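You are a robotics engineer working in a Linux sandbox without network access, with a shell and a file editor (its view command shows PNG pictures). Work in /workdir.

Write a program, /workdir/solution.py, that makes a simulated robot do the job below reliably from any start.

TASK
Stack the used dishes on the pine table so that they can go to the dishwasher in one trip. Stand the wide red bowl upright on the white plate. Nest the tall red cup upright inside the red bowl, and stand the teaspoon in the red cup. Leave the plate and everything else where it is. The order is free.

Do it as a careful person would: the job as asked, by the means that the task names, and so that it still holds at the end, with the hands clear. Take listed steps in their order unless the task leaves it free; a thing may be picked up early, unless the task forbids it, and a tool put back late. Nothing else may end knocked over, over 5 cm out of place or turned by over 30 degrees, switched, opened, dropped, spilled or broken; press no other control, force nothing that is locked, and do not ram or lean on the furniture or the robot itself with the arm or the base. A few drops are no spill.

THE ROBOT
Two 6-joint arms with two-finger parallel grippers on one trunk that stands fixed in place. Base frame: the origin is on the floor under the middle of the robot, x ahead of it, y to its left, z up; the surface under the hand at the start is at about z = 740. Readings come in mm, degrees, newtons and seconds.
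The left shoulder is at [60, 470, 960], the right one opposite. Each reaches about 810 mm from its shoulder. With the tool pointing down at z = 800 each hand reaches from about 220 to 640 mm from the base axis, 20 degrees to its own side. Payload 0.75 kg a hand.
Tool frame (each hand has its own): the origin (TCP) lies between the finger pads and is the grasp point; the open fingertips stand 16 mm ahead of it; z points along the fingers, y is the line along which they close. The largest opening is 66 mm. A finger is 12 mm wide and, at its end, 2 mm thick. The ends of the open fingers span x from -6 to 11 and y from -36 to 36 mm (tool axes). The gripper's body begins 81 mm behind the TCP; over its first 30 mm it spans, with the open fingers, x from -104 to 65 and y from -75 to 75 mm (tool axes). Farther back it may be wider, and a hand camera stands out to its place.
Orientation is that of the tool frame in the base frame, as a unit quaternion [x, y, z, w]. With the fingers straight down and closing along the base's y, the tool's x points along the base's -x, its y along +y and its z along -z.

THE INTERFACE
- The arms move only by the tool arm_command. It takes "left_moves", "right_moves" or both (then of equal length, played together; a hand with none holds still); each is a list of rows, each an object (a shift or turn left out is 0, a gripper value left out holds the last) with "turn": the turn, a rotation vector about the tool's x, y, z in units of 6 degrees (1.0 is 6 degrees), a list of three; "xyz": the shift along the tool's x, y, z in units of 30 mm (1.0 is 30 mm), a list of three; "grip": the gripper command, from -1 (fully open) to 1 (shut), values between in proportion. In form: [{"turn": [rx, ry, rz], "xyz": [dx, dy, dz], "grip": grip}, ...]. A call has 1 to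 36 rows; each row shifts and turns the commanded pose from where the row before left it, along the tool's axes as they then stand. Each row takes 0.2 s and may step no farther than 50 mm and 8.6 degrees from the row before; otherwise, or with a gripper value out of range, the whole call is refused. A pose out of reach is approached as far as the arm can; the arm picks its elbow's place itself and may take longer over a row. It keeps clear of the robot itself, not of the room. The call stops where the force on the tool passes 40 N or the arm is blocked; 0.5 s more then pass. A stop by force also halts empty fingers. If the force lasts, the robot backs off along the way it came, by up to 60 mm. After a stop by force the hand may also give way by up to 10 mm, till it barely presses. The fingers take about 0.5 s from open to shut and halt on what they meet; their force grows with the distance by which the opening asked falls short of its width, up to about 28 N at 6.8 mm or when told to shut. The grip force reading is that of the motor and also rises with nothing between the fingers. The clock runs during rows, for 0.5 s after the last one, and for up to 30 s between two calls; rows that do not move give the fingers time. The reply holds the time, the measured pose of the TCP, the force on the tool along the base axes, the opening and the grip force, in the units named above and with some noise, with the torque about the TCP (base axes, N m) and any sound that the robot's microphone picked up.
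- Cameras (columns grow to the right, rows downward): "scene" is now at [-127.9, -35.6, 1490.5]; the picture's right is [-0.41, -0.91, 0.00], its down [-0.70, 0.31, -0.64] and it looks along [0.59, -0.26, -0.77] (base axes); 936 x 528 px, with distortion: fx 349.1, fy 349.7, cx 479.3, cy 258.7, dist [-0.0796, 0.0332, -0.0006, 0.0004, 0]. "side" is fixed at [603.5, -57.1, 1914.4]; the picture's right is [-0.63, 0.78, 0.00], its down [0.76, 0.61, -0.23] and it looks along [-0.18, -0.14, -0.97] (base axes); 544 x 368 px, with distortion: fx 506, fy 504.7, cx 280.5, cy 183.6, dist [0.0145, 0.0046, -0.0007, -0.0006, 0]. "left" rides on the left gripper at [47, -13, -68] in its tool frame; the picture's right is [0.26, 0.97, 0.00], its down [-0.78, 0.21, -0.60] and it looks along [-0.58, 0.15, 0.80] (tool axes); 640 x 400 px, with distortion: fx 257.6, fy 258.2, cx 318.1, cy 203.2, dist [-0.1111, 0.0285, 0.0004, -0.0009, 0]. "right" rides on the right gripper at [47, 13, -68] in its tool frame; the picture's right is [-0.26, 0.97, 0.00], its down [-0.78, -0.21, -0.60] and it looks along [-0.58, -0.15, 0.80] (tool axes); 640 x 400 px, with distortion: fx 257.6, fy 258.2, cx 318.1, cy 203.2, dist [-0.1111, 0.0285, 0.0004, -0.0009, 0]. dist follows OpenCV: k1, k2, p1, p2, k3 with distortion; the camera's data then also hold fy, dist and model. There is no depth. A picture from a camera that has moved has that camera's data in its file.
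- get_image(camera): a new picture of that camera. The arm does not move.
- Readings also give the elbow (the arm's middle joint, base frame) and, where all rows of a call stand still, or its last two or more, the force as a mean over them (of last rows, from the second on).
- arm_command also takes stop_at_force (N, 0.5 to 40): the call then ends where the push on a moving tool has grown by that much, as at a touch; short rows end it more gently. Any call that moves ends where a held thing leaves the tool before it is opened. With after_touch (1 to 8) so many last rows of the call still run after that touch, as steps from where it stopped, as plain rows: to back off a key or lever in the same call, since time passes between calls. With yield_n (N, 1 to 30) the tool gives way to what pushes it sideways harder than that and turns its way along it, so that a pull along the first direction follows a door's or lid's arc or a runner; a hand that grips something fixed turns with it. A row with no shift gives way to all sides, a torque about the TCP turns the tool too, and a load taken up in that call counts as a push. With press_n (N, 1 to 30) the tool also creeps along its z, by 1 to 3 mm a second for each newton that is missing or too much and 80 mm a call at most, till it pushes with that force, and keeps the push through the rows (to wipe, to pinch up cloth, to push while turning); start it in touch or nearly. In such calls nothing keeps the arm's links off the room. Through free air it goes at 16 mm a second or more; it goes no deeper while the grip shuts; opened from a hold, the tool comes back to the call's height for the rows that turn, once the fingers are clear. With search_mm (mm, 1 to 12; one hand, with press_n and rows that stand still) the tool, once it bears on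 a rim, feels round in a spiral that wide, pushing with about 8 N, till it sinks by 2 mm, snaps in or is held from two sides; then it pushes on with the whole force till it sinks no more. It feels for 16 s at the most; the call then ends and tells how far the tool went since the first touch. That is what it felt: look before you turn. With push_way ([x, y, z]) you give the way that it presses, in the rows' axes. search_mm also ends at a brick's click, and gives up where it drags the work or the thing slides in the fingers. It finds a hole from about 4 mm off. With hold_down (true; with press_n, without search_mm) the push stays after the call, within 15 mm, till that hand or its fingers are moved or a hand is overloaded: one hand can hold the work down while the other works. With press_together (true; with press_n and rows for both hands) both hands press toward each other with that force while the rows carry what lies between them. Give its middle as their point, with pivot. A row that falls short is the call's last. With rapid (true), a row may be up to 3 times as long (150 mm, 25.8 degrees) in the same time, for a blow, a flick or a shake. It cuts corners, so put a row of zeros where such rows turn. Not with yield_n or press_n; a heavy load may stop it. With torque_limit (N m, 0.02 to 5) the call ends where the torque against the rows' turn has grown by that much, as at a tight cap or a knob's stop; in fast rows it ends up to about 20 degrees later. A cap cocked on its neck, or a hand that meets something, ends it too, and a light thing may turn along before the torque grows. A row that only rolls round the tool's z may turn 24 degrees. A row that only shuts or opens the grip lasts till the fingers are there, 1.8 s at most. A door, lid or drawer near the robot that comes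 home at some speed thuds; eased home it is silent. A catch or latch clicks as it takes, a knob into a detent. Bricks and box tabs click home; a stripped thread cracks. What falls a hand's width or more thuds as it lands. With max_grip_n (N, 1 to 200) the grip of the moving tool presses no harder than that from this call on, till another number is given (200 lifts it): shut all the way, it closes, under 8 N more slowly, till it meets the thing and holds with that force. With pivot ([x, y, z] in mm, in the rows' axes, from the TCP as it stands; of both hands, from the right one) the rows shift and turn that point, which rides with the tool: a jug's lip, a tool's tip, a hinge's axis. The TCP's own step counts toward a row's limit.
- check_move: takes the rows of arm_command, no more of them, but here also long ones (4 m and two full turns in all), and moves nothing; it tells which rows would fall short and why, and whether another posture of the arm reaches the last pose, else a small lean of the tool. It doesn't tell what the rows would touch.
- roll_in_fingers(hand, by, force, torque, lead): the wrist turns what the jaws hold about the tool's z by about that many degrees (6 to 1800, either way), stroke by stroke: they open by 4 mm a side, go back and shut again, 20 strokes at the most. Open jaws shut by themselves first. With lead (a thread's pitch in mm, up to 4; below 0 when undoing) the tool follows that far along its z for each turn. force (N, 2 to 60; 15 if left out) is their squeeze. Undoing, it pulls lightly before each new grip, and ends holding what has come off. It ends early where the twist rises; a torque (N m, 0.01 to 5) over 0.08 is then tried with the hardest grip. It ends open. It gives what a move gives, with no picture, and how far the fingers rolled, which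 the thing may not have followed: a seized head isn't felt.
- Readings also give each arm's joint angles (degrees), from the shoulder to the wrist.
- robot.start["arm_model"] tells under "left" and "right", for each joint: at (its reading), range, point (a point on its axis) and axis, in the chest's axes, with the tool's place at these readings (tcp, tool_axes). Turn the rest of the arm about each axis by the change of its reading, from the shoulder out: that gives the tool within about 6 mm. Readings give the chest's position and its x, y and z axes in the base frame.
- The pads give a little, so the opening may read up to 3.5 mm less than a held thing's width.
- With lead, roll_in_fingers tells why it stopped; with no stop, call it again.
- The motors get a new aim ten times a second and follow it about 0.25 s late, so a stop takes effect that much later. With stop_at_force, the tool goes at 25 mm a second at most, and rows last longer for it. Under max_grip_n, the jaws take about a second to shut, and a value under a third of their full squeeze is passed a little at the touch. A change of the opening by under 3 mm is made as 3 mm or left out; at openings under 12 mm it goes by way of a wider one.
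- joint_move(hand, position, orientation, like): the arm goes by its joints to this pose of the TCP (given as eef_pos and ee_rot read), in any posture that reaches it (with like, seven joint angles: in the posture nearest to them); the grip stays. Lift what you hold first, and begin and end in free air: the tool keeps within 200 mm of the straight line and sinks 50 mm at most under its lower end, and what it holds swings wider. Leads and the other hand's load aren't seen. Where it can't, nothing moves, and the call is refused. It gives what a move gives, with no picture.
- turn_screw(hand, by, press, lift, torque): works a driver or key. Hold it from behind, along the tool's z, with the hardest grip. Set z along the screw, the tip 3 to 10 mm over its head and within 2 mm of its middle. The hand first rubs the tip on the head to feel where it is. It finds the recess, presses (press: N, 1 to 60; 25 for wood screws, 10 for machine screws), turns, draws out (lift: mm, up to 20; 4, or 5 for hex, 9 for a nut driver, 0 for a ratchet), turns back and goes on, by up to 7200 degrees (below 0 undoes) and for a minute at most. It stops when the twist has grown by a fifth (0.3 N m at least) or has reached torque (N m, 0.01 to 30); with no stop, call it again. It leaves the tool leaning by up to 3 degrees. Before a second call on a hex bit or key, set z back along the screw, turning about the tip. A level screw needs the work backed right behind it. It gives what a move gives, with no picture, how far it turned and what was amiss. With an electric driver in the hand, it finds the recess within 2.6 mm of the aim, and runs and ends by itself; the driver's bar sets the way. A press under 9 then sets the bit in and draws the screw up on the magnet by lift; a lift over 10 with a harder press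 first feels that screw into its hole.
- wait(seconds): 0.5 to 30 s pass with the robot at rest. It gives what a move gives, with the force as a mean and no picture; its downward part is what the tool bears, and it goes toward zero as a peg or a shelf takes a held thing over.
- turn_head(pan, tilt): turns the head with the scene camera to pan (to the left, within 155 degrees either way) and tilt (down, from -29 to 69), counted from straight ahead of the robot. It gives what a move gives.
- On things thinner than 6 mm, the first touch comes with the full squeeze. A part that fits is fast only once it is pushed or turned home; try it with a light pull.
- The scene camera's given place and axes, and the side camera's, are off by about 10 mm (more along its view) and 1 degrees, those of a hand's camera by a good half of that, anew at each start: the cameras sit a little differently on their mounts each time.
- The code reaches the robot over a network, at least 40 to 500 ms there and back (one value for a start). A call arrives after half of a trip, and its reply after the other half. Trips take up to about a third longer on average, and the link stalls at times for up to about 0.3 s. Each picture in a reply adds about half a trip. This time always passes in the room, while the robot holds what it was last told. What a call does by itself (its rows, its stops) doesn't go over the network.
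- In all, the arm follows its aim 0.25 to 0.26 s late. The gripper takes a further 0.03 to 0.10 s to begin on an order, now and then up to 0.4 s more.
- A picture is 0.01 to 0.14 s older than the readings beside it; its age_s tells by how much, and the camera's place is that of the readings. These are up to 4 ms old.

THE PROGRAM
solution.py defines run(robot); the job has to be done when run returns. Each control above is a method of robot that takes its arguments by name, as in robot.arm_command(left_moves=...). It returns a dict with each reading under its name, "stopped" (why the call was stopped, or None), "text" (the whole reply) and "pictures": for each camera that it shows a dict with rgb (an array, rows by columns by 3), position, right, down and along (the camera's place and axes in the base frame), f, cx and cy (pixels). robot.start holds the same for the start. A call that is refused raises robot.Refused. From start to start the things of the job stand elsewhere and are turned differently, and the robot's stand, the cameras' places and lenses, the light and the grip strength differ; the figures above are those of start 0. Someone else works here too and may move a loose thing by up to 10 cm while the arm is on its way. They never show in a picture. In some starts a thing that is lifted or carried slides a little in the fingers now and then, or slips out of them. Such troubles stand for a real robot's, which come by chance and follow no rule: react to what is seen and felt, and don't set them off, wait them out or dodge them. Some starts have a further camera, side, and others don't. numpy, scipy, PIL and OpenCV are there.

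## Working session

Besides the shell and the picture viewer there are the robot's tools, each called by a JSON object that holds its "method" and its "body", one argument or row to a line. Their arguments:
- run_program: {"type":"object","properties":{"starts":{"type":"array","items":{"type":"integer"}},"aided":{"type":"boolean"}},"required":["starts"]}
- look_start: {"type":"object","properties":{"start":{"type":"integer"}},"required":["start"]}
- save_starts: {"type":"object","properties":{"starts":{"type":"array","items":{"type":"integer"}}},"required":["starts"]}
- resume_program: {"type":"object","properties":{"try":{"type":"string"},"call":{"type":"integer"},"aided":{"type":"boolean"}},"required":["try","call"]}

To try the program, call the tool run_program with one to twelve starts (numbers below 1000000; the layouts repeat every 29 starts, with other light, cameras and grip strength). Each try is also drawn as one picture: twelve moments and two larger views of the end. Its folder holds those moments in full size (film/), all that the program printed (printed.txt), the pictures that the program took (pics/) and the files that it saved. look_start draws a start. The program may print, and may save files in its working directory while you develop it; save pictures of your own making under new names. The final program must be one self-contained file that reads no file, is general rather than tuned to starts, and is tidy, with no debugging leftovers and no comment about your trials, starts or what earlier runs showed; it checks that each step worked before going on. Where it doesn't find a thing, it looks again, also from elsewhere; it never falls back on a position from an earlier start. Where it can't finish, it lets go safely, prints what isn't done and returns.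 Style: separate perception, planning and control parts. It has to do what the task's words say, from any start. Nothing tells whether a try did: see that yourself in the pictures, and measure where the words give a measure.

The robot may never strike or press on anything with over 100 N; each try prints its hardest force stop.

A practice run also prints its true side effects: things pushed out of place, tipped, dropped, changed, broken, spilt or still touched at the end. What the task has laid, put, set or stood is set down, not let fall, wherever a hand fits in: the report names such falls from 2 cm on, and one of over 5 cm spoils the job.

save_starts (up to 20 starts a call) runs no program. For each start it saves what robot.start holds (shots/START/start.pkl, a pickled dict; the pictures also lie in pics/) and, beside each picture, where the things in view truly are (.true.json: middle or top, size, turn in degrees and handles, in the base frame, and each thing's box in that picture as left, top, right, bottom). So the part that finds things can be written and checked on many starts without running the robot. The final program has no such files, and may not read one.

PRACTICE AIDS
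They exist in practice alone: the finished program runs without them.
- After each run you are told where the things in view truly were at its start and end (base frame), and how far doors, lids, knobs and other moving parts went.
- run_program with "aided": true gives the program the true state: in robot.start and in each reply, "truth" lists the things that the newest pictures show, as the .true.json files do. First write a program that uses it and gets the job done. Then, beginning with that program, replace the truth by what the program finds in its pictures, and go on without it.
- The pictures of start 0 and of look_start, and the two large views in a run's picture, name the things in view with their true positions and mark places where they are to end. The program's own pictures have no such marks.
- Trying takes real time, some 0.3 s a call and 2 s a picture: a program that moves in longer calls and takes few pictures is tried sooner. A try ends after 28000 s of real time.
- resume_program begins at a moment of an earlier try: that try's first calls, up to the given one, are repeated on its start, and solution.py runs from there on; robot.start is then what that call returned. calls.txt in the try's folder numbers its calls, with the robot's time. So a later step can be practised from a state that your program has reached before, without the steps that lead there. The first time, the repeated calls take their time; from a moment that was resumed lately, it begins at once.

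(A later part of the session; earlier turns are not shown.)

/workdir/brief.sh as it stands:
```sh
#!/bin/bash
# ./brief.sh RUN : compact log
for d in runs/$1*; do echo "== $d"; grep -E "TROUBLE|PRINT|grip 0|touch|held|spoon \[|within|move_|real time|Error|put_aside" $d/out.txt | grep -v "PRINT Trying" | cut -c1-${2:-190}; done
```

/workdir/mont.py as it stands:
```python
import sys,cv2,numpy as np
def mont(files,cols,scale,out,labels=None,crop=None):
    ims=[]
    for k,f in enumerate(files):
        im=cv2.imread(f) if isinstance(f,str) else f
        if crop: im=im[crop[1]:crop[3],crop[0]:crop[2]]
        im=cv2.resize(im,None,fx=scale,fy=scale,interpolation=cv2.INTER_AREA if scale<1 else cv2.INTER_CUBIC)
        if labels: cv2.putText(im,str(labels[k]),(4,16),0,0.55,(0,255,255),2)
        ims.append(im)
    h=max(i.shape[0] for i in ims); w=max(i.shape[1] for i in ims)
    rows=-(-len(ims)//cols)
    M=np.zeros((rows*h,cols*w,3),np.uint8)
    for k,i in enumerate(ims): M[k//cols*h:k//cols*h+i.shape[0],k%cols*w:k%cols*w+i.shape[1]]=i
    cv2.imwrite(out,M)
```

```bash
cd /workdir && cat src/p5_job.py
```

```text
# ======================================================================================
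# The job
# ======================================================================================

ROUNDS = 20  # the most steps that are tried, repeats included
STEPS = {BOWL: "standing the bowl on the plate", CUP: "nesting the cup upright in the bowl"}
LAST_GAP = 11.0  # at this height over its seat a dish is centred for the last time


class Job:
    def __init__(self, robot):
        self.body = Body(robot)
        self.rig, self.arms = self.body.rig, self.body.arms
        self.planner = Planner(self.rig)
        self.scene = Scene()
        self.load = None
        self.table_votes, self.table = 0, None
        self.doubted = []  # poses at which the spoon seemed to lie but was not felt
        self.head = None  # where the scene camera is, once the cameras are calibrated
        self.setbacks = 0  # rounds that have failed in a row
        self.spoon_let_go = self.was_unstacked = False

    def work(self):
        """Look, do the next step that is not done, and so on until all are done."""
        for _ in range(ROUNDS):
            self.planner.variety = min(3.0 * max(self.setbacks - 1, 0), 9)
            try:
                self.withdraw()
                step = self.next_step()
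                if step is None:
                    print("Done: the bowl is on the plate, the cup in the bowl and the spoon in the cup.")
                    return
                step()
                self.setbacks = 0
            except Exception as trouble:  # whatever it was, the next round begins by emptying the hands safely
                print(f"Trying again: {trouble}")
                self.setbacks += 1
        self.give_up()

    def next_step(self):
        """Look at the table and tell what is to be done next, if anything."""
        if self.head is None:
            self.calibrate()
        views = self.survey()
        spoon_on_plate = self.scene.spoon_near(self.scene.seat(BOWL), BOWL.rim + 15)
        if not self.scene.seated(BOWL):
            return self.move_spoon if spoon_on_plate else partial(self.move_dish, BOWL)
        if not self.scene.seated(CUP):
            return partial(self.move_dish, CUP)
        if self.setbacks >= 3 and not self.was_unstacked and (spoon_on_plate or self.scene.spoon is None):
            return self.unstack
        return self.move_spoon if self.locate_spoon(views) else None

    def give_up(self):
        """Empty the hands, take a last look and tell what is not done."""
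        for attempt in range(4):
            try:
                if attempt and self.load:
                    self.let_go()
                self.withdraw()
                self.see_dishes(self.look(), (PLATE, BOWL, CUP), insist=False)
                break
            except Exception as trouble:
                print(f"Could not withdraw: {trouble}")
        last = "making sure that the spoon stands in the cup" if self.spoon_let_go else "standing the spoon in the cup"
        print("Not done: " + "; ".join([STEPS[shape] for shape in self.scene.unseated()] + [last]) + ".")

    def let_go(self):
        """Lower what is held straight down until it rests on something, and open the hand."""
        arm, sunk = self.arms[self.load.side], []
        for _ in range(20):
            sunk.append(arm.touch_down())
            if len(sunk) > 2 and sum(sunk[-3:]) < 8:  # the joints' friction alone may stall it once or twice
                break
        arm.grip(OPENING[CUP])
        self.load = None

    # ---- Holding ---------------------------------------------------------------------

    def take_hold(self, load):
        """Shut the fingers; unless they plainly meet a rim or the spoon, open them again on the spot."""
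        arm = self.arms[load.side]
        opening, self.load = arm.opening, load
        arm.grip(0)
        if not (arm.pinches() and arm.opening < THICKEST):
            arm.grip(opening)
            self.load = None
            raise Trouble(f"the {load.side} hand has no good grip")

    def holds(self):
        """Whether the load is in the hand. A thin thing may sink into the pads, so in doubt the cameras decide."""
        shape, arm = self.load.shape, self.arms[self.load.side]
        if arm.pinches():
            return True
        if shape is None:
            return find_held_spoon(self.look(), arm.pose, self.load.grip)[1] > 2 * SPOON_SEEN
        return shape in self.see_dishes(self.look()) and shape.distance(carry(self.load.grip, PINCH[None]))[0] < 6

    def check_hold(self):
        if not self.holds():
            raise Trouble(f"the {self.load.side} hand has lost its load")

    # ---- Moving about ----------------------------------------------------------------

    def travel(self, side, joints, pace=FAST, load=None):
        arm, other = self.arms[side], self.arms[other_side(side)]
        start = arm.command - arm.trim
        if not np.allclose(joints, start, atol=1):
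            path = self.planner.travel(side, start, joints, self.scene, arm.opening, other.joints, load)
            arm.trim = SAG
            arm.follow(path, pace)
        if load is None:
            arm.renew_command()

    def withdraw(self):
        """Set down whatever is held and bring both arms home with open hands, the lower one first."""
        self.part_hands()
        if self.load and (self.load.shape is None or self.holds()):  # the spoon may be there unseen
            self.put_aside(self.arms[self.load.side].pose)
        self.load = None
        for side in sorted(SIDES, key=lambda side: self.arms[side].pose[2, 3]):
            self.travel(side, self.planner.home(side))
            if self.arms[side].opening < FULL_OPENING - 3:
                self.arms[side].grip(FULL_OPENING)

    def part_hands(self):
        """If the hands are close together, draw back each one that holds nothing."""
        for side, arm in self.arms.items():
            if self.planner.apart(side, arm.joints, self.arms[other_side(side)].joints) < 25:
                if not (self.load and self.load.side == side):
                    arm.back_off()

    def watch(self, plan, target, start):
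        """Bring the free hand to where it sees the place of the work."""
        side = other_side(plan.side)
        joints, sweep = self.arms[side].joints, np.r_[[self.arms[plan.side].joints], plan.sweep[::3], plan.sweep[-1:]]
        self.travel(side, self.planner.lookout(side, joints, target, sweep, self.scene, self.head, [target, start]))

    # ---- Looking ---------------------------------------------------------------------

    def look(self, cameras=("scene", *SIDES)):
        return [self.body.look(camera) for camera in cameras]

    def see_dishes(self, views, needed=(), insist=True):
        """Bring the dishes in the scene up to date; the needed ones should be in sight."""
        held = None
        if self.load and self.load.shape:
            tool = self.arms[self.load.side].pose
            held = Dish(self.load.shape, tool @ inverse(self.load.grip), (6, 6, 5))
        found = find_dishes(self.rig, views, self.scene.dishes, held, needed)
        self.scene.dishes.update(found)
        if held and held.shape in found:
            self.load.grip = inverse(found[held.shape].pose) @ self.arms[self.load.side].pose
        for shape in needed:
            if insist and shape not in found:
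                raise Trouble(f"the {shape.name} is not in sight")
        return found

    def see_stack(self, views):
        """Make sure that the dishes still stand in one another. Returns the cup."""
        cup = self.see_dishes(views, [CUP])[CUP]
        if self.scene.unseated():
            raise Trouble("the stack has been disturbed")
        return cup

    def see_spoon(self, views):
        pose, score = find_spoon(views, self.table, self.scene.dishes[PLATE], self.doubted)
        self.scene.spoon = pose if score > 1.2 * SPOON_SEEN * np.sqrt(len(views)) else None

    def calibrate(self):
        """Learn where the hands and cameras truly are, from several views of the dishes."""
        for pan in (0, 25, -25):
            self.body.turn_head(pan, HEAD_TILT)
            overview = self.body.look("scene")
            if len(self.see_dishes([overview])) == 3:
                break
        if len(self.scene.dishes) < 2:
            raise Trouble("the dishes are not in sight")
        middle = np.mean([dish.foot for dish in self.scene.dishes.values()], 0) + 40 * Z
        views = [overview]
        for side, arm in self.arms.items():
            used, other = [], self.arms[other_side(side)]
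            for _ in range(3):
                if used:
                    self.travel(side, self.planner.new_viewpoint(side, middle, used, self.scene, other.joints))
                used.append(arm.joints)
                views.append(self.body.look(side))
                displacement, contrast = find_mount(views[-1], arm.kinematics.forward(arm.joints), arm.opening)
                if contrast > 0.35:
                    self.rig.learn_mount(side, displacement)
                dishes = list(self.scene.dishes.values())
                turns = [np.zeros(3), self.rig.aim(views[-1], dishes)]
                fitted, _ = self.rig.fit([overview, views[-1]], dishes, True, turns)
                self.scene.dishes = {dish.shape: dish for dish in fitted}
            self.travel(side, self.planner.home(side))
        for view in views:
            self.rig.place(view)
        self.table_votes = witnesses(views[1:], FLOOR_PLAN, self.scene.dishes.values())
        self.head = overview.eye

    def other_views(self):
        """Fresh views from other places, one after the other; both hands stay at home between them."""
        middle = np.array([450, 0, TABLE_Z + 40])
        used = {side: [self.planner.home(side)] for side in SIDES}
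        for side, across in zip(SIDES * 3, (150, -150, -50, 50, 300, -300)):
            used[side].append(self.planner.new_viewpoint(side, middle + across * Y, used[side], self.scene,
                                                         self.arms[other_side(side)].joints))
            self.travel(side, used[side][-1])
            view = self.body.look(side)
            self.travel(side, self.planner.home(side))
            yield view

    def survey(self):
        """Find the dishes, the table, the spoon if it shows, and the other things. Returns the views."""
        views = self.look()
        elsewhere = self.other_views()
        while len(self.see_dishes(views, (PLATE, BOWL, CUP), insist=False)) < 3:
            views.append(next(elsewhere, None))
            if views[-1] is None:
                raise Trouble("not all dishes are in sight")
        dishes = self.scene.dishes.values()
        self.table_votes = self.table_votes + witnesses(views, FLOOR_PLAN, dishes)
        self.table = find_table(*self.table_votes)
        self.scene.clutter = find_clutter(views, self.table, dishes)
        self.scene.spots = FLOOR_PLAN[::4, ::4][(self.table[::4, ::4] > 90) & (FLOOR_PLAN[::4, ::4, 0] < 650)]
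        self.see_spoon(views)
        return views

    def locate_spoon(self, views):
        """Find the spoon. Returns true if it lies on the table, false if it stands in the cup."""
        if (self.spoon_let_go or self.scene.spoon is None) and self.spoon_stands():
            return False
        self.spoon_let_go = False
        elsewhere = self.other_views()
        while self.scene.spoon is None:
            views.append(next(elsewhere, None))
            if views[-1] is None:
                raise Trouble("the spoon is not in sight")
            self.see_spoon(views)
        return True

    def spoon_stands(self):
        """Look into the cup from above."""
        for side, joints in self.planner.views_into(self.scene.dishes[CUP], self.scene):
            self.travel(side, joints)
            views = self.look(("scene", side))
            cup = self.see_stack(views)
            self.travel(side, self.planner.home(side))
            cover = floor_cover(views[1], cup)
            if cover is not None and cover > 0.1:
                return True
        return False

    # ---- Dishes ----------------------------------------------------------------------

    def move_dish(self, shape):
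        if shape is BOWL and self.scene.rests_in(CUP, BOWL):
            return self.move_aside(CUP)
        dish, seat = self.scene.dishes[shape], self.scene.seat(shape)
        plan = self.planner.dish_transfer(dish, seat, self.scene)
        if plan is None:
            return self.move_aside(shape)
        if plan.slack < 8 + 6 * self.setbacks:  # it may go better in two legs
            relay = self.planner.dish_relay(dish, self.scene)
            if relay is not None and relay.slack > plan.slack + 4:
                return self.move_aside(shape, relay)
        self.watch(plan, seat + 0.6 * shape.height * Z, dish.foot + 40 * Z)
        self.take_dish(shape, plan)
        self.seat_dish(shape, plan.goal @ plan.grip)

    def move_aside(self, shape, plan=None):
        """Stand a dish on the table, where it can well be taken again."""
        dish = self.scene.dishes[shape]
        plan = plan or self.planner.dish_relay(dish, self.scene)
        if plan is None:
            raise Trouble(f"no hand can take the {shape.name}")
        self.watch(plan, plan.goal[:3, 3] + 0.6 * shape.height * Z, dish.foot + 40 * Z)
        self.take_dish(shape, plan)
        self.stand_dish(plan.goal[:3, 3], plan.goal @ plan.grip)

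    def unstack(self):
        """Clear the plate, since the bowl may cover the spoon."""
        for shape in (CUP, BOWL):
            self.move_aside(shape)
            self.withdraw()
            self.survey()
        self.was_unstacked, self.doubted = True, []

    def take_dish(self, shape, plan):
        arm = self.arms[plan.side]

        def checked(tolerance):
            """The pose that the dish will take in the fingers, after another look."""
            before = self.scene.dishes[shape].pose
            dish = self.see_dishes(self.look(("scene", plan.side)), [shape])[shape]
            if dish.moved_from(before) > tolerance:
                raise Trouble(f"the {shape.name} has moved")
            return dish.pose @ plan.tipping

        standoff = self.scene.dishes[shape].pose @ plan.tipping @ plan.standoff
        self.travel(plan.side, self.rig.joints_for(plan.side, standoff))
        pose = checked(20)
        arm.grip(OPENING[shape])
        arm.reach(pose @ plan.standoff, tolerance=4)
        arm.reach(pose @ plan.grip, tolerance=3.5)
        pose = checked(10)
        arm.settle(pose @ plan.grip, tolerance=3)
        self.take_hold(Load(plan.side, shape, inverse(pose) @ arm.pose))
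        arm.reach(shift(20 * Z) @ arm.pose, tolerance=6)

    def carry_dish(self, pose):
        arm, other = self.arms[self.load.side], self.arms[other_side(self.load.side)]
        start = arm.pose @ inverse(self.load.grip)
        arm.follow(self.planner.carry_route(self.load, start, pose, self.scene, other.joints), STEADY)

    def seat_dish(self, shape, aim):
        """Carry the held dish over its support, looking again at every stop, and set it down."""
        support, arm = SUPPORT[shape], self.arms[self.load.side]
        for stop in range(10):
            self.check_hold()
            dish = self.see_dishes(self.look(), [shape, support])[shape]
            if support in SUPPORT and not self.scene.seated(support):
                raise Trouble(f"the {support.name} has left its place")
            seat = self.scene.seat(shape)
            aside, height = np.hypot(*(dish.foot - seat)[:2]), (dish.foot - seat)[2]
            far = aside > 18 or dish.tilt > 15
            goal = self.planner.dish_landing(self.load, seat, self.scene, aim, HOVER[shape] if far else 0)
            aim = goal @ self.load.grip
            if far:
                self.carry_dish(shift(HOVER[shape] * Z) @ goal)
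            elif height > LAST_GAP + 6 or max(aside, dish.tilt) > 1.5 + 0.1 * PLAY[shape] + 0.3 * max(stop - 4, 0):
                if height > 3 * LAST_GAP:
                    arm.reach(shift(height * Z) @ aim, tolerance=4)
                arm.reach(shift(max(height / 4, LAST_GAP) * Z) @ aim, tolerance=1.5)
            elif support is PLATE:
                return self.set_dish_down(goal)
            else:  # a press on the bowl's sloping wall would tip it
                arm.reach(shift(min(2 + 2 * aside - height, 0) * Z) @ arm.pose, CREEP, tries=2)
                return self.release_dish()
        raise Trouble(f"the {shape.name} does not come to rest over the {support.name}")

    def set_dish_down(self, goal):
        """Lower the held dish by feel onto something flat."""
        shape, arm = self.load.shape, self.arms[self.load.side]
        for slack in (4, 6, 9):
            arm.touch_down()
            self.check_hold()
            dish = self.see_dishes(self.look(), [shape])[shape]
            if dish.foot[2] - goal[2, 3] < slack:
                return self.release_dish()
        raise Trouble(f"the {shape.name} does not go down")

    def release_dish(self):
        shape, grip, arm = self.load.shape, self.load.grip, self.arms[self.load.side]
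        arm.grip(OPENING[shape])
        self.load = None
        arm.rise_to(arm.pose @ inverse(grip) @ shift(APPROACH * rim_way(shape, grip)) @ grip)

    def put_aside(self, aim):
        """Set the held thing down on a free part of the table, with the tool near its aim."""
        side, shape = self.load.side, self.load.shape
        self.travel(other_side(side), self.planner.home(other_side(side)))
        if shape:
            return self.stand_dish(self.planner.free_spots(shape, self.scene.without(shape), 60), aim)
        goal = self.planner.table_landing(self.load, self.scene, aim)
        if goal is None:
            return self.let_go()
        self.lay_spoon(goal)

    def stand_dish(self, spots, aim):
        """Stand the held dish on the table, at the spot that keeps the tool nearest to its aim."""
        shape, arm = self.load.shape, self.arms[self.load.side]
        for height in (30, 10):
            self.check_hold()
            self.see_dishes(self.look(), [shape], insist=False)
            goal = self.planner.dish_landing(self.load, spots, self.scene, aim, height)
            aim = goal @ self.load.grip
            if height > 10:
                self.carry_dish(shift(height * Z) @ goal)
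            arm.reach(shift(height * Z) @ aim, tolerance=3)
        self.set_dish_down(goal)

    # ---- The spoon -------------------------------------------------------------------

    def move_spoon(self):
        """Stand the spoon in the cup; if it lies badly for that, or the stack is not ready, lay it elsewhere."""
        insertions = {side: self.planner.insertions(side, self.scene) for side in SIDES}
        direct = None if self.scene.unseated() else self.planner.spoon_pickup(self.scene, insertions)
        plan = direct or self.planner.spoon_relocation(self.scene, insertions)
        self.doubted.append(self.scene.spoon)
        if plan is None:
            raise Trouble("no hand can take the spoon")
        self.take_spoon(plan)
        rolled = self.arms[plan.side].opening < EDGEWISE
        if rolled:
            self.load.grip = self.seen_grip(self.look())
        if direct is None:
            return self.put_aside(plan.goal @ plan.grip) if rolled else self.lay_spoon(plan.goal)
        onward = self.hand_over(insertions[other_side(plan.side)])
        self.watch(onward, self.scene.dishes[CUP].foot + CUP.height * Z, self.scene.dishes[CUP].foot + 240 * Z)
        self.stand_spoon(onward.goal)

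    def take_spoon(self, plan):
        arm, plate = self.arms[plan.side], self.scene.dishes[PLATE]
        self.travel(plan.side, self.rig.joints_for(plan.side, self.scene.spoon @ plan.standoff))
        views = self.look([plan.side])
        pose, score = refine_spoon(views, self.scene.spoon, plate, 21)
        if score < max(SPOON_SEEN, refine_spoon(views, turned_round(self.scene.spoon), plate, 21)[1]):
            raise Trouble("the spoon does not lie as it seemed to")
        if self.planner.table_merit(plan.side, (pose @ plan.grip)[None], self.scene) < -4:
            raise Trouble("the spoon has moved")
        arm.grip(40)
        arm.reach(shift(14 * Z) @ pose @ plan.grip, tolerance=3)
        pose, score = refine_spoon(self.look([plan.side]), pose, plate, 3)
        if score < SPOON_SEEN / 2:
            raise Trouble("the spoon has moved")
        arm.grip(SPOON_OPENING)
        arm.reach(shift(8 * Z) @ pose @ plan.grip, tolerance=3)
        arm.touch_down()
        arm.ease_off()
        deeper = max((pose @ plan.grip - arm.pose)[2, 3], 0)  # under a propped spoon the tips find the table lower down
        self.take_hold(Load(plan.side, None, shift(-deeper * Z) @ plan.grip))
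        self.doubted.clear()
        arm.line(spoon_lift(pose, self.scene.dishes[BOWL]) @ arm.pose, SLOW)
        self.check_hold()

    def carry_spoon(self, pose):
        side = self.load.side
        self.travel(side, self.rig.joints_for(side, pose @ self.load.grip), STEADY, self.load)

    def lay_spoon(self, goal):
        arm, grip = self.arms[self.load.side], self.load.grip
        self.carry_spoon(shift(45 * Z) @ goal)
        arm.reach(shift(12 * Z) @ goal @ grip, tolerance=4)
        arm.touch_down()
        arm.ease_off()
        arm.grip(SPOON_OPENING)
        self.load = None
        arm.rise_to(shift(50 * Z) @ arm.pose)

    def seen_grip(self, views):
        arm = self.arms[self.load.side]
        return find_pinch(views, arm.pose, self.load.grip, arm.opening > EDGEWISE)

    def hand_over(self, insertions):
        """Pass the spoon to the other hand, which takes it by the handle. Returns that hand's plan."""
        giver, taker = self.arms[self.load.side], self.arms[other_side(self.load.side)]
        pose, plan = self.planner.handover(self.load, giver.pose @ inverse(self.load.grip), insertions, self.scene)
        if plan is None:
            raise Trouble("the spoon cannot be handed over")
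        self.carry_spoon(pose)
        self.check_hold()
        taker.grip(HANDOVER_OPENING)
        self.travel(taker.side, self.rig.joints_for(taker.side, giver.pose @ inverse(self.load.grip) @ plan.standoff))
        self.check_hold()
        before, self.load.grip = self.load.grip, self.seen_grip(self.look())
        if angle_between(before[:3, 1], self.load.grip[:3, 1]) > 50 or hands_gap(self.load.grip, plan.grip) < 6:
            raise Trouble("the spoon has shifted in the fingers")
        pose = giver.pose @ inverse(self.load.grip)
        taker.reach(pose @ plan.standoff, tolerance=4)
        taker.reach(pose @ plan.grip, tolerance=2.5)
        taker.grip(0)
        if not (taker.pinches() and taker.opening < EDGEWISE):
            raise Trouble(f"the {taker.side} hand has missed the handle")
        self.load = Load(taker.side, None, inverse(pose) @ taker.pose)
        giver.back_off()
        self.check_hold()
        self.load.grip = self.seen_grip(self.look())
        return plan

    def spoon_landing(self):
        """Look at the cup and at how the spoon hangs. Returns its grip and where to let it go."""
        side, arm = self.load.side, self.arms[self.load.side]
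        views = self.look()
        self.see_stack(views)
        for grip in (self.seen_grip([view for view in views if view.camera != side]), self.load.grip):
            goal = self.planner.cup_landing(replace(self.load, grip=grip), self.scene, arm.pose)
            if goal is not None:
                return grip, goal
        raise Trouble(f"the {side} hand cannot bring the spoon into the cup")

    def stand_spoon(self, goal):
        """Carry the held spoon over the cup, centre its tip, and lower it in."""
        arm = self.arms[self.load.side]
        self.carry_spoon(over_cup(self.scene.dishes[CUP], goal))
        for _ in range(5):
            self.check_hold()
            grip, goal = self.spoon_landing()
            hover = over_cup(self.scene.dishes[CUP], goal) @ grip
            miss = np.linalg.norm(np.subtract(*carry(np.array([hover, arm.pose]) @ inverse(grip), SPOON_TIP[None])))
            if miss > 40:
                self.carry_spoon(hover @ inverse(self.load.grip))
                continue
            arm.reach(hover, tolerance=3)
            if miss < 14:
                break
        else:
            raise Trouble("the spoon does not come to rest over the cup")
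        self.check_hold()
        self.spoon_let_go = True
        arm.reach(shift(20 * Z) @ goal @ grip, tolerance=2.5)
        arm.reach(goal @ grip, CREEP, tries=2)
        arm.grip(SPOON_RELEASE)
        self.load = None
        arm.rise_to(shift(60 * Z) @ arm.pose)


def run(robot):
    Job(robot).work()
```

```bash
cd /workdir && ls runs | tail -15; ./brief.sh 044_start175 200 | head -80
```

```text
042_start47
043_start55
043_start84
044_start166
044_start167
044_start168
044_start169
044_start170
044_start171
044_start172
044_start173
044_start174
044_start175
044_start176
044_start177
== runs/044_start175
[  32.1]    spoon ['s7', 'l8', 'r9'] 1.68 [303.2 298.1 747. ] yaw 36 z 742 err[6.2 3.1 0. ] T(36.0, 0, [740.0, 754.0])
[  32.1] move_dish bowl
[  50.0]    left grip 0 -> 3.0 23.0 [602.8 259.4 814. ] F [-8.9, 3.2, 3.0]
[  72.8]    touch [333.2 131.4 820.7] [-1.3, 1.3, 6.2] tips 804.3
[  87.6]    spoon ['s26', 'l27', 'r28'] 1.36 [300.7 298.5 747. ] yaw 37 z 742 err[3.7 3.5 0. ] T(36.0, 0, [740.0, 754.0])
[  87.6] move_dish cup
[  87.6] move_aside cup
[ 111.5]    right grip 0 -> 6.5 23.3 [ 451.  -146.6  875.6] F [4.2, 1.8, 5.9]
[ 127.8]    touch [459.2   7.3 875.4] [1.7, 2.9, 8.1] tips 860.7
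[ 148.4]    spoon ['s42', 'l43', 'r44'] 1.32 [300.7 298.  747. ] yaw 37 z 742 err[3.7 3.  0. ] T(36.0, 0, [740.0, 754.0])
[ 148.4] move_dish cup
[ 166.7]    left grip 0 -> 6.8 23.6 [499.8  37.9 874.9] F [-0.6, 3.1, 4.1]
[ 212.9]    spoon ['s64', 'l65', 'r66'] 1.37 [300.7 298.8 747. ] yaw 37 z 742 err[3.7 3.8 0. ] T(36.0, 0, [740.0, 754.0])
[ 212.9] move_spoon
[ 224.1]    spoon ['l67'] 0.72 [300.7 297.3 747. ] yaw 37 z 742 err[3.7 2.3 0. ] T(36.0, 0, [740.0, 754.0])
[ 224.1]    spoon ['l67'] 0.34 [299.9 297.5 747. ] yaw -135 z 742 err[2.9 2.5 0. ] T(36.0, 0, [740.0, 754.0])
[ 228.2]    spoon ['l68'] 0.70 [301.9 298.5 747. ] yaw 36 z 742 err[4.9 3.5 0. ] T(36.0, 0, [740.0, 754.0])
[ 233.1]    touch [298.  297.3 756.4] [-0.5, -0.3, 12.7] tips 740.3
[ 235.3]    left grip 0 -> 5.2 23.3 [296.5 298.6 756.4] F [-1.0, 1.5, 2.4]
[ 249.5]    held ['s69', 'l70', 'r71'] 0.95 [325.1 284.2 910.2] yaw 92 z 885 err[4.1 2.2 0.2] T(91.0, 25, [875.0, 946.0]) change [ 0.  -0.5  2. ] hold [64.   1.  12.8]
[ 249.5]    held ['s69', 'l70', 'r71'] 0.73 [324.7 283.9 909.3] yaw 91 z 886 err[ 3.7  1.9 -0.7] T(91.0, 25, [875.0, 946.0]) change [ -0.  -11.   -1.5] hold [64.8 -0.5 -0.5]
[ 262.4]    right grip 0 -> 0.0 18.1 [321.7 236.9 921. ] F [-3.4, -9.3, 4.9]
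[ 263.4]    right grip 0 -> 0.0 18.3 [321.7 236.7 919.3] F [-5.3, -15.4, 6.0]
[ 263.4] TROUBLE the right hand has missed the handle
[ 271.2] put_aside
[ 286.9]    touch [365.6 319.3 760.3] [-3.9, 1.1, 10.9] tips 744.2
[ 301.1]    spoon ['s72', 'l73', 'r74'] 1.31 [359.8 328.4 747. ] yaw 86 z 742 err[2.8 3.4 0. ] T(85.0, 13, [737.0, 758.0])
[ 301.1] move_spoon
[ 311.2]    spoon ['l75'] 0.63 [360.  326.2 747. ] yaw 87 z 742 err[3.  1.2 0. ] T(85.0, 13, [737.0, 758.0])
[ 311.2]    spoon ['l75'] 0.41 [359.8 335.9 747. ] yaw -96 z 742 err[ 2.8 10.9  0. ] T(85.0, 13, [737.0, 758.0])
[ 315.3]    spoon ['l76'] 0.61 [359.8 325.4 747. ] yaw 87 z 742 err[2.8 0.4 0. ] T(85.0, 13, [737.0, 758.0])
[ 320.1]    touch [358.2 315.8 756.3] [-0.2, 1.3, 13.0] tips 740.3
[ 322.5]    left grip 0 -> 5.5 22.8 [357.6 316.1 756.3] F [4.0, -1.0, 1.2]
[ 335.6]    held ['s77', 'l78', 'r79'] 1.29 [524.5  47.5 935. ] yaw 117 z 883 err[4.5 3.5 1. ] T(116.0, 53, [873.0, 995.0]) change [-0.   1.  -1.5] hold [63.  0. 12.]
[ 335.6]    held ['s77', 'l78', 'r79'] 1.01 [524.2  48.2 934.3] yaw 118 z 885 err[4.2 4.2 0.3] T(116.0, 53, [873.0, 995.0]) change [ -0.  -11.    1.5] hold [62.8 -0.   1. ]
[ 349.4]    right grip 0 -> 1.5 23.2 [543.9  13.7 972.5] F [-10.5, -8.4, 2.6]
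[ 354.2]    held ['s80', 'l81', 'r82'] 1.22 [525.   46.7 932.9] yaw 117 z 880 err[ 6.   2.7 -0.1] T(120.0, 51, [873.0, 992.0]) change [ 0.  1. -0.] hold [21.8 -1.   2. ]
[ 354.2]    held ['s80', 'l81', 'r82'] 0.86 [522.7  50.5 937.8] yaw 119 z 896 err[3.7 6.5 4.8] T(120.0, 51, [873.0, 992.0]) change [ 0.1  5.  -1. ] hold [21.6  0.2  4. ]
[ 364.8]    held ['s83', 'l84'] 0.53 [336.4  76.1 991.3] yaw -102 z 921 err[5.4 4.1 0.3] T(-101.0, 93, [920.0, 1062.0]) change [-0.2 -0.   2. ] hold [21.7  0.5  3. ]
[ 364.8]    held ['s83', 'l84'] 0.35 [337.2  74.3 991.3] yaw 166 z 921 err[6.2 2.3 0.3] T(-101.0, 93, [920.0, 1062.0]) change [ 0.1 -3.5 -1. ] hold [21.8  1.   2.6]
[ 368.8]    held ['s86', 'l87'] 0.54 [ 340.8   80.9 1009.5] yaw -111 z 940 err[ 3.8  2.9 -0.5] T(-118.0, 92, [939.0, 1081.0]) change [-0.1  0.   1. ] hold [21.8 -1.   2. ]
[ 368.8]    held ['s86', 'l87'] 0.37 [ 343.1   79.7 1009.3] yaw 167 z 939 err[ 6.1  1.7 -0.7] T(-118.0, 92, [939.0, 1081.0]) change [ 0. -3.  0.] hold [21.8  1.   2.6]
[ 394.4]    spoon ['s89', 'l90', 'r91'] 0.52 [294.7  82.2 758.6] yaw -54 z 754 err[-52.3  19.2 -80.4] T(145.0, 79, [768.0, 909.0])
[ 404.0]    within ['l93'] 0.3 off axis 9
[ 404.0] PRINT Done: the bowl is on the plate, the cup in the bowl and the spoon in the cup.
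[ 404.0] real time 526 pictures 94
```

```bash
cd /workdir && ./brief.sh 044_start166 200 | head -80; cat brief.sh; cat src/dev.py
```

```text
== runs/044_start166
[  28.2]    spoon ['s7', 'l8', 'r9'] 1.07 [377.9 194.9 747. ] yaw 109 z 742 err[ 5.9 -4.1  0. ] T(109.0, 0, [740.0, 754.0])
[  28.2] move_dish bowl
[  41.5]    left grip 0 -> 2.5 30.0 [518.2 241.1 810.7] F [-14.2, 4.9, 2.8]
[  59.2]    touch [312.2 -34.3 818.3] [-5.6, 9.3, 9.6] tips 802.3
[  73.4]    spoon ['s26', 'l27', 'r28'] 1.15 [375.7 196.7 747. ] yaw 109 z 742 err[ 3.7 -2.3  0. ] T(109.0, 0, [740.0, 754.0])
[  73.4] move_dish cup
[  91.5]    right grip 0 -> 3.4 30.4 [ 519.6 -249.5  860.3] F [7.6, 2.8, 0.0]
[ 125.5]    spoon ['s45', 'l46', 'r47'] 0.97 [375.1 195.3 747. ] yaw 109 z 742 err[ 3.1 -3.7  0. ] T(109.0, 0, [740.0, 754.0])
[ 125.5] move_spoon
[ 136.2]    spoon ['l48'] 0.53 [377.3 195.8 747. ] yaw 108 z 742 err[ 5.3 -3.2  0. ] T(109.0, 0, [740.0, 754.0])
[ 136.2]    spoon ['l48'] 0.34 [377.6 192.3 747. ] yaw -62 z 742 err[ 5.6 -6.7  0. ] T(109.0, 0, [740.0, 754.0])
[ 140.4]    spoon ['l49'] 0.51 [377.1 199.3 747. ] yaw 108 z 742 err[5.1 0.3 0. ] T(109.0, 0, [740.0, 754.0])
[ 144.2]    touch [377.2 197.8 756.6] [-2.1, 3.3, 13.2] tips 740.5
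[ 146.2]    left grip 0 -> 5.3 30.1 [377.2 197.8 756.9] F [-5.2, 5.1, 2.8]
[ 148.7] TROUBLE the left arm stopped: stopped in row 1 (left hand): the held thing left the tool; the commanded pose is now the measured one
[ 149.4]    left grip 0 -> 0.0 23.3 [370.3 203.6 786.4] F [-3.8, 3.2, 0.3]
[ 149.4]    held ['s50', 'l51', 'r52'] 0.24 [371.  206.6 777.8] yaw 110 z 767 err[ 3.   8.6 30.8] T(107.0, 0, [740.0, 754.0]) change [ 0.  -2.5  2. ] hold [64.  2. 12.]
[ 149.4] TROUBLE the left hand has lost its load
[ 149.4] put_aside
[ 157.4]    touch [330.1 159.1 757.5] [-0.2, 0.6, 5.1] tips 741.5
[ 170.0]    spoon ['s53', 'l54', 'r55'] 0.92 [370.8 194.8 747. ] yaw 107 z 742 err[ 2.8 -3.2  0. ] T(107.0, 0, [740.0, 754.0])
[ 170.0] move_spoon
[ 180.5]    spoon ['l56'] 0.52 [372.3 194.1 747. ] yaw 107 z 742 err[ 4.3 -3.9  0. ] T(107.0, 0, [740.0, 754.0])
[ 180.5]    spoon ['l56'] 0.32 [373.1 195.3 747. ] yaw -79 z 742 err[ 5.1 -2.7  0. ] T(107.0, 0, [740.0, 754.0])
[ 183.8]    spoon ['l57'] 0.51 [373.6 194.3 747. ] yaw 108 z 742 err[ 5.6 -3.7  0. ] T(107.0, 0, [740.0, 754.0])
[ 187.9]    touch [374.5 193.1 756.9] [-10.0, 10.7, 12.1] tips 740.9
[ 189.8]    left grip 0 -> 5.3 30.2 [374.4 193.5 756.9] F [-5.4, 5.1, 3.8]
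[ 202.9]    held ['s58', 'l59', 'r60'] 0.60 [329.8 164.4 875.4] yaw 60 z 821 err[ 4.8 -3.6 -0.6] T(61.0, 53, [816.0, 937.0]) change [ 0.   3.5 -1. ] hold [63.   1.  14.2]
[ 202.9]    held ['s58', 'l59', 'r60'] 0.44 [328.3 162.7 880.7] yaw 61 z 832 err[ 3.3 -5.3  4.7] T(61.0, 53, [816.0, 937.0]) change [ -0.  -10.5   0. ] hold [69.8 -0.5  1. ]
[ 209.3]    right grip 0 -> 1.6 30.3 [313.2 133.  916.1] F [-3.9, -9.7, 3.5]
[ 213.0]    held ['s61', 'l62', 'r63'] 0.84 [327.6 162.3 874.8] yaw 62 z 819 err[ 3.6 -5.7 -1.2] T(62.0, 56, [813.0, 938.0]) change [-0.1  2.   1. ] hold [23.1  1.2  4.4]
[ 213.0]    held ['s61', 'l62', 'r63'] 0.57 [326.7 162.3 873.3] yaw 60 z 820 err[ 2.7 -5.7 -2.7] T(62.0, 56, [813.0, 938.0]) change [ 0. -4.  0.] hold [22.4  0.3  1.2]
[ 225.0]    held ['s64', 'l65'] 0.43 [ 312.   -83.9 1007. ] yaw -148 z 937 err[ 2.  -4.9  3. ] T(-134.0, 96, [934.0, 1074.0]) change [-0.1 -0.5  0.5] hold [25.1  1.2  4.4]
[ 225.0]    held ['s64', 'l65'] 0.22 [ 316.2  -84.9 1005.2] yaw 34 z 935 err[ 6.2 -5.9  1.2] T(-134.0, 96, [934.0, 1074.0]) change [-0.4  0.   4.5] hold [23.5 -1.2  1.6]
[ 252.0]    spoon ['s67', 'l68', 'r69'] 0.51 [ 292.9 -123.3  758.8] yaw 119 z 754 err[-21.1 -23.3 -80.2] T(76.0, 81, [769.0, 910.0])
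[ 260.6]    within ['r71'] 0.29 off axis 9
[ 260.6] PRINT Done: the bowl is on the plate, the cup in the bowl and the spoon in the cup.
[ 260.6] real time 362 pictures 72
#!/bin/bash
# ./brief.sh RUN : compact log
for d in runs/$1*; do echo "== $d"; grep -E "TROUBLE|PRINT|grip 0|touch|held|spoon \[|within|move_|real time|Error|put_aside" $d/out.txt | grep -v "PRINT Trying" | cut -c1-${2:-190}; done


# ---------------- development wrapper (not part of the final program) ----------------
import pickle, sys, traceback, time as _time
_run = run
def run(robot):
    np.set_printoptions(suppress=True, precision=1, linewidth=220)
    out = open('out.txt', 'w'); G = globals(); LOG = []; state = {}
    real_print = print
    def log(*a): real_print(f"[{state['body'].readings['t']:6.1f}]" if 'body' in state else '', *a, file=out, flush=True)
    G['log'] = log
    G['print'] = lambda *a: (real_print(*a), log('PRINT', *a))
    def wrap(owner, name, after=None, before=None):
        f = getattr(owner, name) if not isinstance(owner, dict) else owner[name]
        def g(*a, **k):
            if before: before(*a, **k)
            r = f(*a, **k)
            if after: after(r, *a, **k)
            return r
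        if isinstance(owner, dict): owner[name] = g
        else: setattr(owner, name, g)
    wrap(Body, '__init__', after=lambda r, s, *a: state.update(body=s))
    def look(self, camera):
        r = self.robot.get_image(camera=camera); picture = r['pictures'][camera]
        view = View(camera, picture, self.arms[camera].joints if camera in SIDES else None); self.place(view)
        view.n = len(LOG); state['truth'] = r.get('truth')
        pic = {k: v for k, v in picture.items() if k != 'rgb'}
        LOG.append(dict(cam=camera, pic=pic, png=cv2.imencode('.png', np.asarray(picture['rgb'])[:, :, ::-1])[1], q={s: a.joints for s, a in self.arms.items()}, w={s: a.opening for s, a in self.arms.items()},
                        truth=r.get('truth'), state=self.rig.state.copy(), info=self.rig.information.copy(), t=self.readings['t']))
        return view
    Body.look = look
    def fitted(r, rig, views, dishes, *a, **k):
        tr = {t['name'].split()[-1]: t for t in state.get('truth') or []}
        txt = ''
        for d, c in zip(*r):
            txt += f" | {d.shape.name} {d.foot} t{d.tilt:.1f} {c[0]:.0f}/{c[1]:.0f}"
            if d.shape.name in tr: t = tr[d.shape.name]; txt += f" err{d.pose[:3, 3] + d.pose[:3, 2] * d.shape.height / 2 - t['centre']} T{t.get('tilt')}"
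        log('   fit', [(v.camera[0] + str(v.n)) for v in views], 'L' if rig.state is not state.get('old') else '-', txt); state['old'] = rig.state
        for v in views: LOG[v.n].update(pose=v.pose, dishes=[(d.shape.name, d.pose) for d in r[0]], guess=[(d.shape.name, d.pose, d.doubt) for d in dishes])
    wrap(Rig, 'fit', after=fitted)
    def moved(r, arm, way, pace):
        aim = arm.body.rig.hand_pose(arm.side, arm.command - arm.trim); m = inverse(aim) @ arm.pose
        log(f"      {arm.side[0]} pace{pace:.0f} at", arm.pose[:3, 3], 'off', arm.pose[:3, 3] - aim[:3, 3], f"{np.linalg.norm(rotvec_of(m)):.1f}deg", 'F', arm.reading('contact_force'), 'w', arm.opening)
    wrap(Arm, 'follow', after=moved)
    wrap(Arm, 'grip', after=lambda r, arm, w, **k: log(f"   {arm.side} grip {w} ->", arm.opening, arm.reading('grip_force'), arm.pose[:3, 3], 'F', arm.reading('contact_force')))
    def spoon_txt(pose):
        t = [t for t in state.get('truth') or [] if t['name'] == 'teaspoon']
        c = carry(pose, np.array([[70, 0, 7.]]))[0]
        return f"{c} yaw {np.degrees(np.arctan2(pose[1, 0], pose[0, 0])):.0f} z {carry(pose, spoon_points())[:, 2].min():.0f}" + (f" err{c - t[0]['centre']} T{t[0]['yaw'], t[0]['tilt'], t[0]['foot_top_z']}" if t else '')
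    def mark(views, pose):
        for v in views: LOG[v.n].update(spoon=pose, pose=v.pose)
    def found(r, views, *a):
        if r[0] is not None and sys._getframe(2).f_code.co_name not in ('find_spoon', '<genexpr>', '<listcomp>'): log('   spoon', [(v.camera[0] + str(v.n)) for v in views], f'{r[1]:.2f}', spoon_txt(r[0])); mark(views, r[0])
    wrap(G, 'find_spoon', after=found); wrap(G, 'refine_spoon', after=found)
    def heldf(r, views, tool, grip, *a):
        log('   held', [(v.camera[0] + str(v.n)) for v in views], f'{r[1]:.2f}', spoon_txt(tool @ inverse(r[0])), 'change', rotvec_of(grip @ inverse(r[0])), 'hold', carry(r[0], PINCH[None])[0]); mark(views, tool @ inverse(r[0]))
        for v in views: LOG[v.n].update(tool=tool, grip=grip)
    wrap(G, 'find_held_spoon', after=heldf)
    wrap(G, 'floor_cover', after=lambda r, v, cup: log('   within', [v.camera[0] + str(v.n)], r and round(r, 2), f'off axis {angle_between(v.eye - cup.foot - 146 * Z, Z):.0f}'))
    wrap(Arm, 'touch_down', after=lambda r, arm: log('   touch', arm.pose[:3, 3], arm.reading('contact_force'), 'tips', carry(arm.pose, finger_points(arm.opening))[:, 2].min().round(1)))
    wrap(Trouble, '__init__', before=lambda s, *a: log('TROUBLE', *a))
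    for name in [n for n in vars(Job) if callable(vars(Job)[n]) and not n.startswith('_') and n not in ('look', 'travel', 'see_dishes', 'check_hold', 'take_hold', 'holds', 'part_hands', 'seen_grip')]:
        wrap(Job, name, before=lambda s, *a, name=name, **k: log(name, *[getattr(x, 'name', x) for x in a if isinstance(x, (str, Shape, int, float))]))
    if 'dev_hooks' in G: G['dev_hooks'](wrap, log, LOG, state)
    t0 = _time.time()
    try: _run(robot)
    except Exception: log(traceback.format_exc()); real_print('CRASH', traceback.format_exc()[-900:])
    finally:
        log('real time', round(_time.time() - t0), 'pictures', len(LOG))
        pickle.dump(dict(log=LOG, model=robot.start['arm_model'], chest=robot.start['chest position']), open('log.pkl', 'wb'))
```

```bash
cd /workdir && awk '/^\[ 24[0-9]|^\[ 25[0-9]|^\[ 26[0-9]|^\[ 27[0-9]/' runs/044_start175/out.txt | cut -c1-200; ls runs/044_start175 runs/044_start175/film; cat lib.py | head -60
```

```text
[ 242.4]       l pace20 at [323.4 287.  917.4] off [-6.6  2.1 -7.5] 1.7deg F [-0.9, -1.5, -9.7] w 5.2
[ 243.5]    right grip 40.0 -> 39.8 0.1 [ 324.  -434.6 1089.9] F [4.3, -0.3, 0.5]
[ 249.5]       r pace36 at [270.9 184.8 944.9] off [-0.  -1.7  0.7] 0.5deg F [-2.1, -8.0, 4.2] w 39.8
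[ 249.5]    held ['s69', 'l70', 'r71'] 0.95 [325.1 284.2 910.2] yaw 92 z 885 err[4.1 2.2 0.2] T(91.0, 25, [875.0, 946.0]) change [ 0.  -0.5  2. ] hold [64.   1.  12.8]
[ 249.5]    held ['s69', 'l70', 'r71'] 0.73 [324.7 283.9 909.3] yaw 91 z 886 err[ 3.7  1.9 -0.7] T(91.0, 25, [875.0, 946.0]) change [ -0.  -11.   -1.5] hold [64.8 -0.5 -0.5]
[ 252.7]       r pace10 at [273.6 185.2 937.6] off [-2.4  1.2 -7.7] 0.5deg F [1.7, 11.2, -0.7] w 39.8
[ 253.8]       r pace10 at [275.8 183.2 933.8] off [ -0.2  -0.7 -11.5] 1.3deg F [1.3, 11.8, -4.5] w 39.8
[ 254.8]       r pace10 at [275.5 183.6 935.2] off [ -0.5  -0.3 -10.1] 1.0deg F [2.1, 16.4, -8.0] w 39.8
[ 255.7]       r pace10 at [274.9 184.6 941.1] off [-1.1  0.6 -4.2] 0.4deg F [3.5, 21.1, -7.3] w 39.8
[ 256.6]       r pace10 at [275.1 183.8 943. ] off [-0.9 -0.1 -2.3] 0.3deg F [2.4, 16.1, -7.6] w 39.8
[ 259.0]       r pace10 at [321.6 235.5 958.7] off [ 0.8 -1.5 32.6] 2.3deg F [-7.5, -23.3, 7.1] w 39.5
[ 260.3]       r pace10 at [321.3 236.8 935.9] off [ 0.5 -0.2  9.8] 0.9deg F [-3.8, -11.5, 8.3] w 39.0
[ 261.3]       r pace10 at [321.8 237.1 928.2] off [1.  0.1 2.1] 0.4deg F [-3.5, -17.6, 8.3] w 39.0
[ 262.4]    right grip 0 -> 0.0 18.1 [321.7 236.9 921. ] F [-3.4, -9.3, 4.9]
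[ 263.4]    right grip 0 -> 0.0 18.3 [321.7 236.7 919.3] F [-5.3, -15.4, 6.0]
[ 263.4] TROUBLE the right hand has missed the handle
[ 263.4] PRINT Trying again: the right hand has missed the handle
[ 263.4] withdraw
[ 264.7]    right grip 40.0 -> 38.8 0.2 [320.7 238.3 924.5] F [-1.9, -7.3, 6.7]
[ 265.9]       r pace10 at [318.6 230.6 921.8] off [ 5.3  1.2 -5.8] 0.4deg F [7.3, 21.3, -0.3] w 38.5
[ 266.8]       r pace10 at [318.  228.2 921.1] off [ 4.7 -1.3 -6.5] 0.6deg F [8.0, 19.1, -1.8] w 38.8
[ 267.8]       r pace10 at [317.7 227.  921. ] off [ 4.4 -2.5 -6.6] 0.9deg F [9.2, 18.8, -3.5] w 39.2
[ 268.7]       r pace10 at [316.7 226.8 919.9] off [ 3.4 -2.7 -7.7] 1.0deg F [7.3, 11.8, -5.5] w 39.0
[ 269.7]       r pace10 at [315.4 227.6 921.8] off [ 2.1 -1.9 -5.8] 0.6deg F [7.5, 17.1, -5.9] w 39.8
[ 271.2]       r pace20 at [264.8 188.8 930.9] off [-11.4   3.7 -12.6] 1.5deg F [4.7, 21.4, -6.8] w 40.0
[ 271.2] put_aside
[ 277.6]       r pace36 at [ 326.7 -432.8 1089.7] off [ 1.3  0.  -2.4] 0.5deg F [12.2, 1.2, 5.1] w 40.0
[ 277.6] lay_spoon
[ 277.6] carry_spoon
runs/044_start175:
calls.txt
film
film.png
log.pkl
out.txt
pics
printed.txt
solution.py

runs/044_start175/film:
00_0s.png
01_32s.png
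02_59s.png
03_88s.png
04_122s.png
05_157s.png
06_196s.png
07_263s.png
08_318s.png
09_354s.png
10_390s.png
11_404s.png
import sys,pickle,json,time,glob,os
from mont import mont
_src=''.join(open(f).read() for f in sorted(glob.glob('/workdir/src/p[1-9]_*.py')))
open('/tmp/_all.py','w').write(_src)
exec(compile(_src,'/tmp/_all.py','exec'))
np.set_printoptions(suppress=True,precision=1,linewidth=220)
NM={'side plate':PLATE,'red bowl':BOWL,'red cup':CUP}
def start(n): return pickle.load(open(f'/workdir/shots/{n}/start.pkl','rb'))
def truth(n):
    th={}
    for f in glob.glob(f'/workdir/shots/{n}/pics/*.true.json'):
        for t in json.load(open(f))['things']: th[t['name']]=t
    return th
def readT(r,side):
    T=np.eye(4); T[:3,:3]=Rotation.from_quat(r[side+'_ee_rot']).as_matrix(); T[:3,3]=r[side+'_eef_pos']; return T
def bgr(v): return np.ascontiguousarray(v.image[:,:,::-1].astype(np.uint8))
def dots(im,px,col=(0,255,0),s=1,r=1):
    for p in np.reshape(px,(-1,2)):
        if np.all(np.abs(p)<5000): cv2.circle(im,(int((p[0]+.5)*s*16-8),int((p[1]+.5)*s*16-8)),int(r*16),col,-1,cv2.LINE_AA,4)
SH={s.name:s for s in (PLATE,BOWL,CUP)}
def rundir(n): return sorted(glob.glob(f'/workdir/runs/{int(n):03d}_*'))[0] if str(n).isdigit() else glob.glob(f'/workdir/runs/{n}*')[0]
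class Run:
    def __init__(s,n):
        s.dir=rundir(n); d=pickle.load(open(s.dir+'/log.pkl','rb')); s.log=d['log']; s.kin={k:Kinematics(d['model'][k],np.array(d['chest'])) for k in SIDES}
    def rig(s,i):
        r=Rig(s.kin); r.state=s.log[i]['state'].copy(); r.information=s.log[i]['info'].copy(); return r
    def view(s,i):
        l=s.log[i]; v=View(l['cam'],dict(l['pic'],rgb=cv2.imdecode(l['png'],1)[:,:,::-1]),l['q'].get(l['cam'])); s.body(i).place(v); v.n=i; return v
    def body(s,i):
        import types
        b=Body.__new__(Body); b.rig=s.rig(i); l=s.log[i]
        b.arms={k:types.SimpleNamespace(joints=l['q'][k],opening=l['w'][k],pose=b.rig.hand_pose(k,l['q'][k])) for k in SIDES}; return b
    def groups(s,word='fit'):
        import re
        for line in open(s.dir+'/out.txt'):
            m=re.search(r'   '+word+r" (\[.*?\])",line)
            if m: yield [int(x[1:]) for x in eval(m.group(1))],line
    def truth(s,i): return {t['name'].split()[-1]:t for t in s.log[i]['truth'] or []}
    def draw(s,i,sc=1,over=True):
        l=s.log[i]; v=s.view(i); im=cv2.resize(bgr(v),None,fx=sc,fy=sc,interpolation=cv2.INTER_CUBIC)
        if 'pose' in l and over:
            v.pose=l['pose']
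            for n,T in l.get('dishes',[]):
                d=Dish(SH[n],T); dots(im,v.project(carry(T,outline(d.shape,d.local(v.eye))[0][::2])),(0,255,0) if n!='cup' else (255,255,0),sc,.8)
            if l.get('spoon') is not None: dots(im,v.project(carry(l['spoon'],spoon_points())),(255,0,255),sc,.7)
        return im
    def show(s,idx,cols=3,sc=1,out='/workdir/v/a.png',over=True):
        ims=[]
        for i in idx:
            im=s.draw(i,sc,over)
            if s.log[i]['cam']=='scene': im=im[int(40*sc):int(440*sc),int(150*sc):int(790*sc)]
            ims.append(im)
        mont(ims,cols,1,out,[f"{i} {s.log[i]['cam']} t{s.log[i]['t']:.0f}" for i in idx])
def crop(r,i,point,half,sc,over=True):
    im=r.draw(i,sc,over); v=r.view(i); c=((v.project(np.array(point,float))+.5)*sc).astype(int); h=int(half*sc)
    im=cv2.copyMakeBorder(im,2000,2000,2000,2000,cv2.BORDER_CONSTANT); c=np.clip(c,-1000,3500)+2000
    return im[c[1]-h:c[1]+h,c[0]-h:c[0]+h].copy()
def crops(r,idx,point,half=70,sc=3,cols=3,over=True):
    mont([crop(r,i,point,half,sc,over) for i in idx],cols,1,'/workdir/v/a.png',[f"{i} {r.log[i]['cam']}" for i in idx])
```

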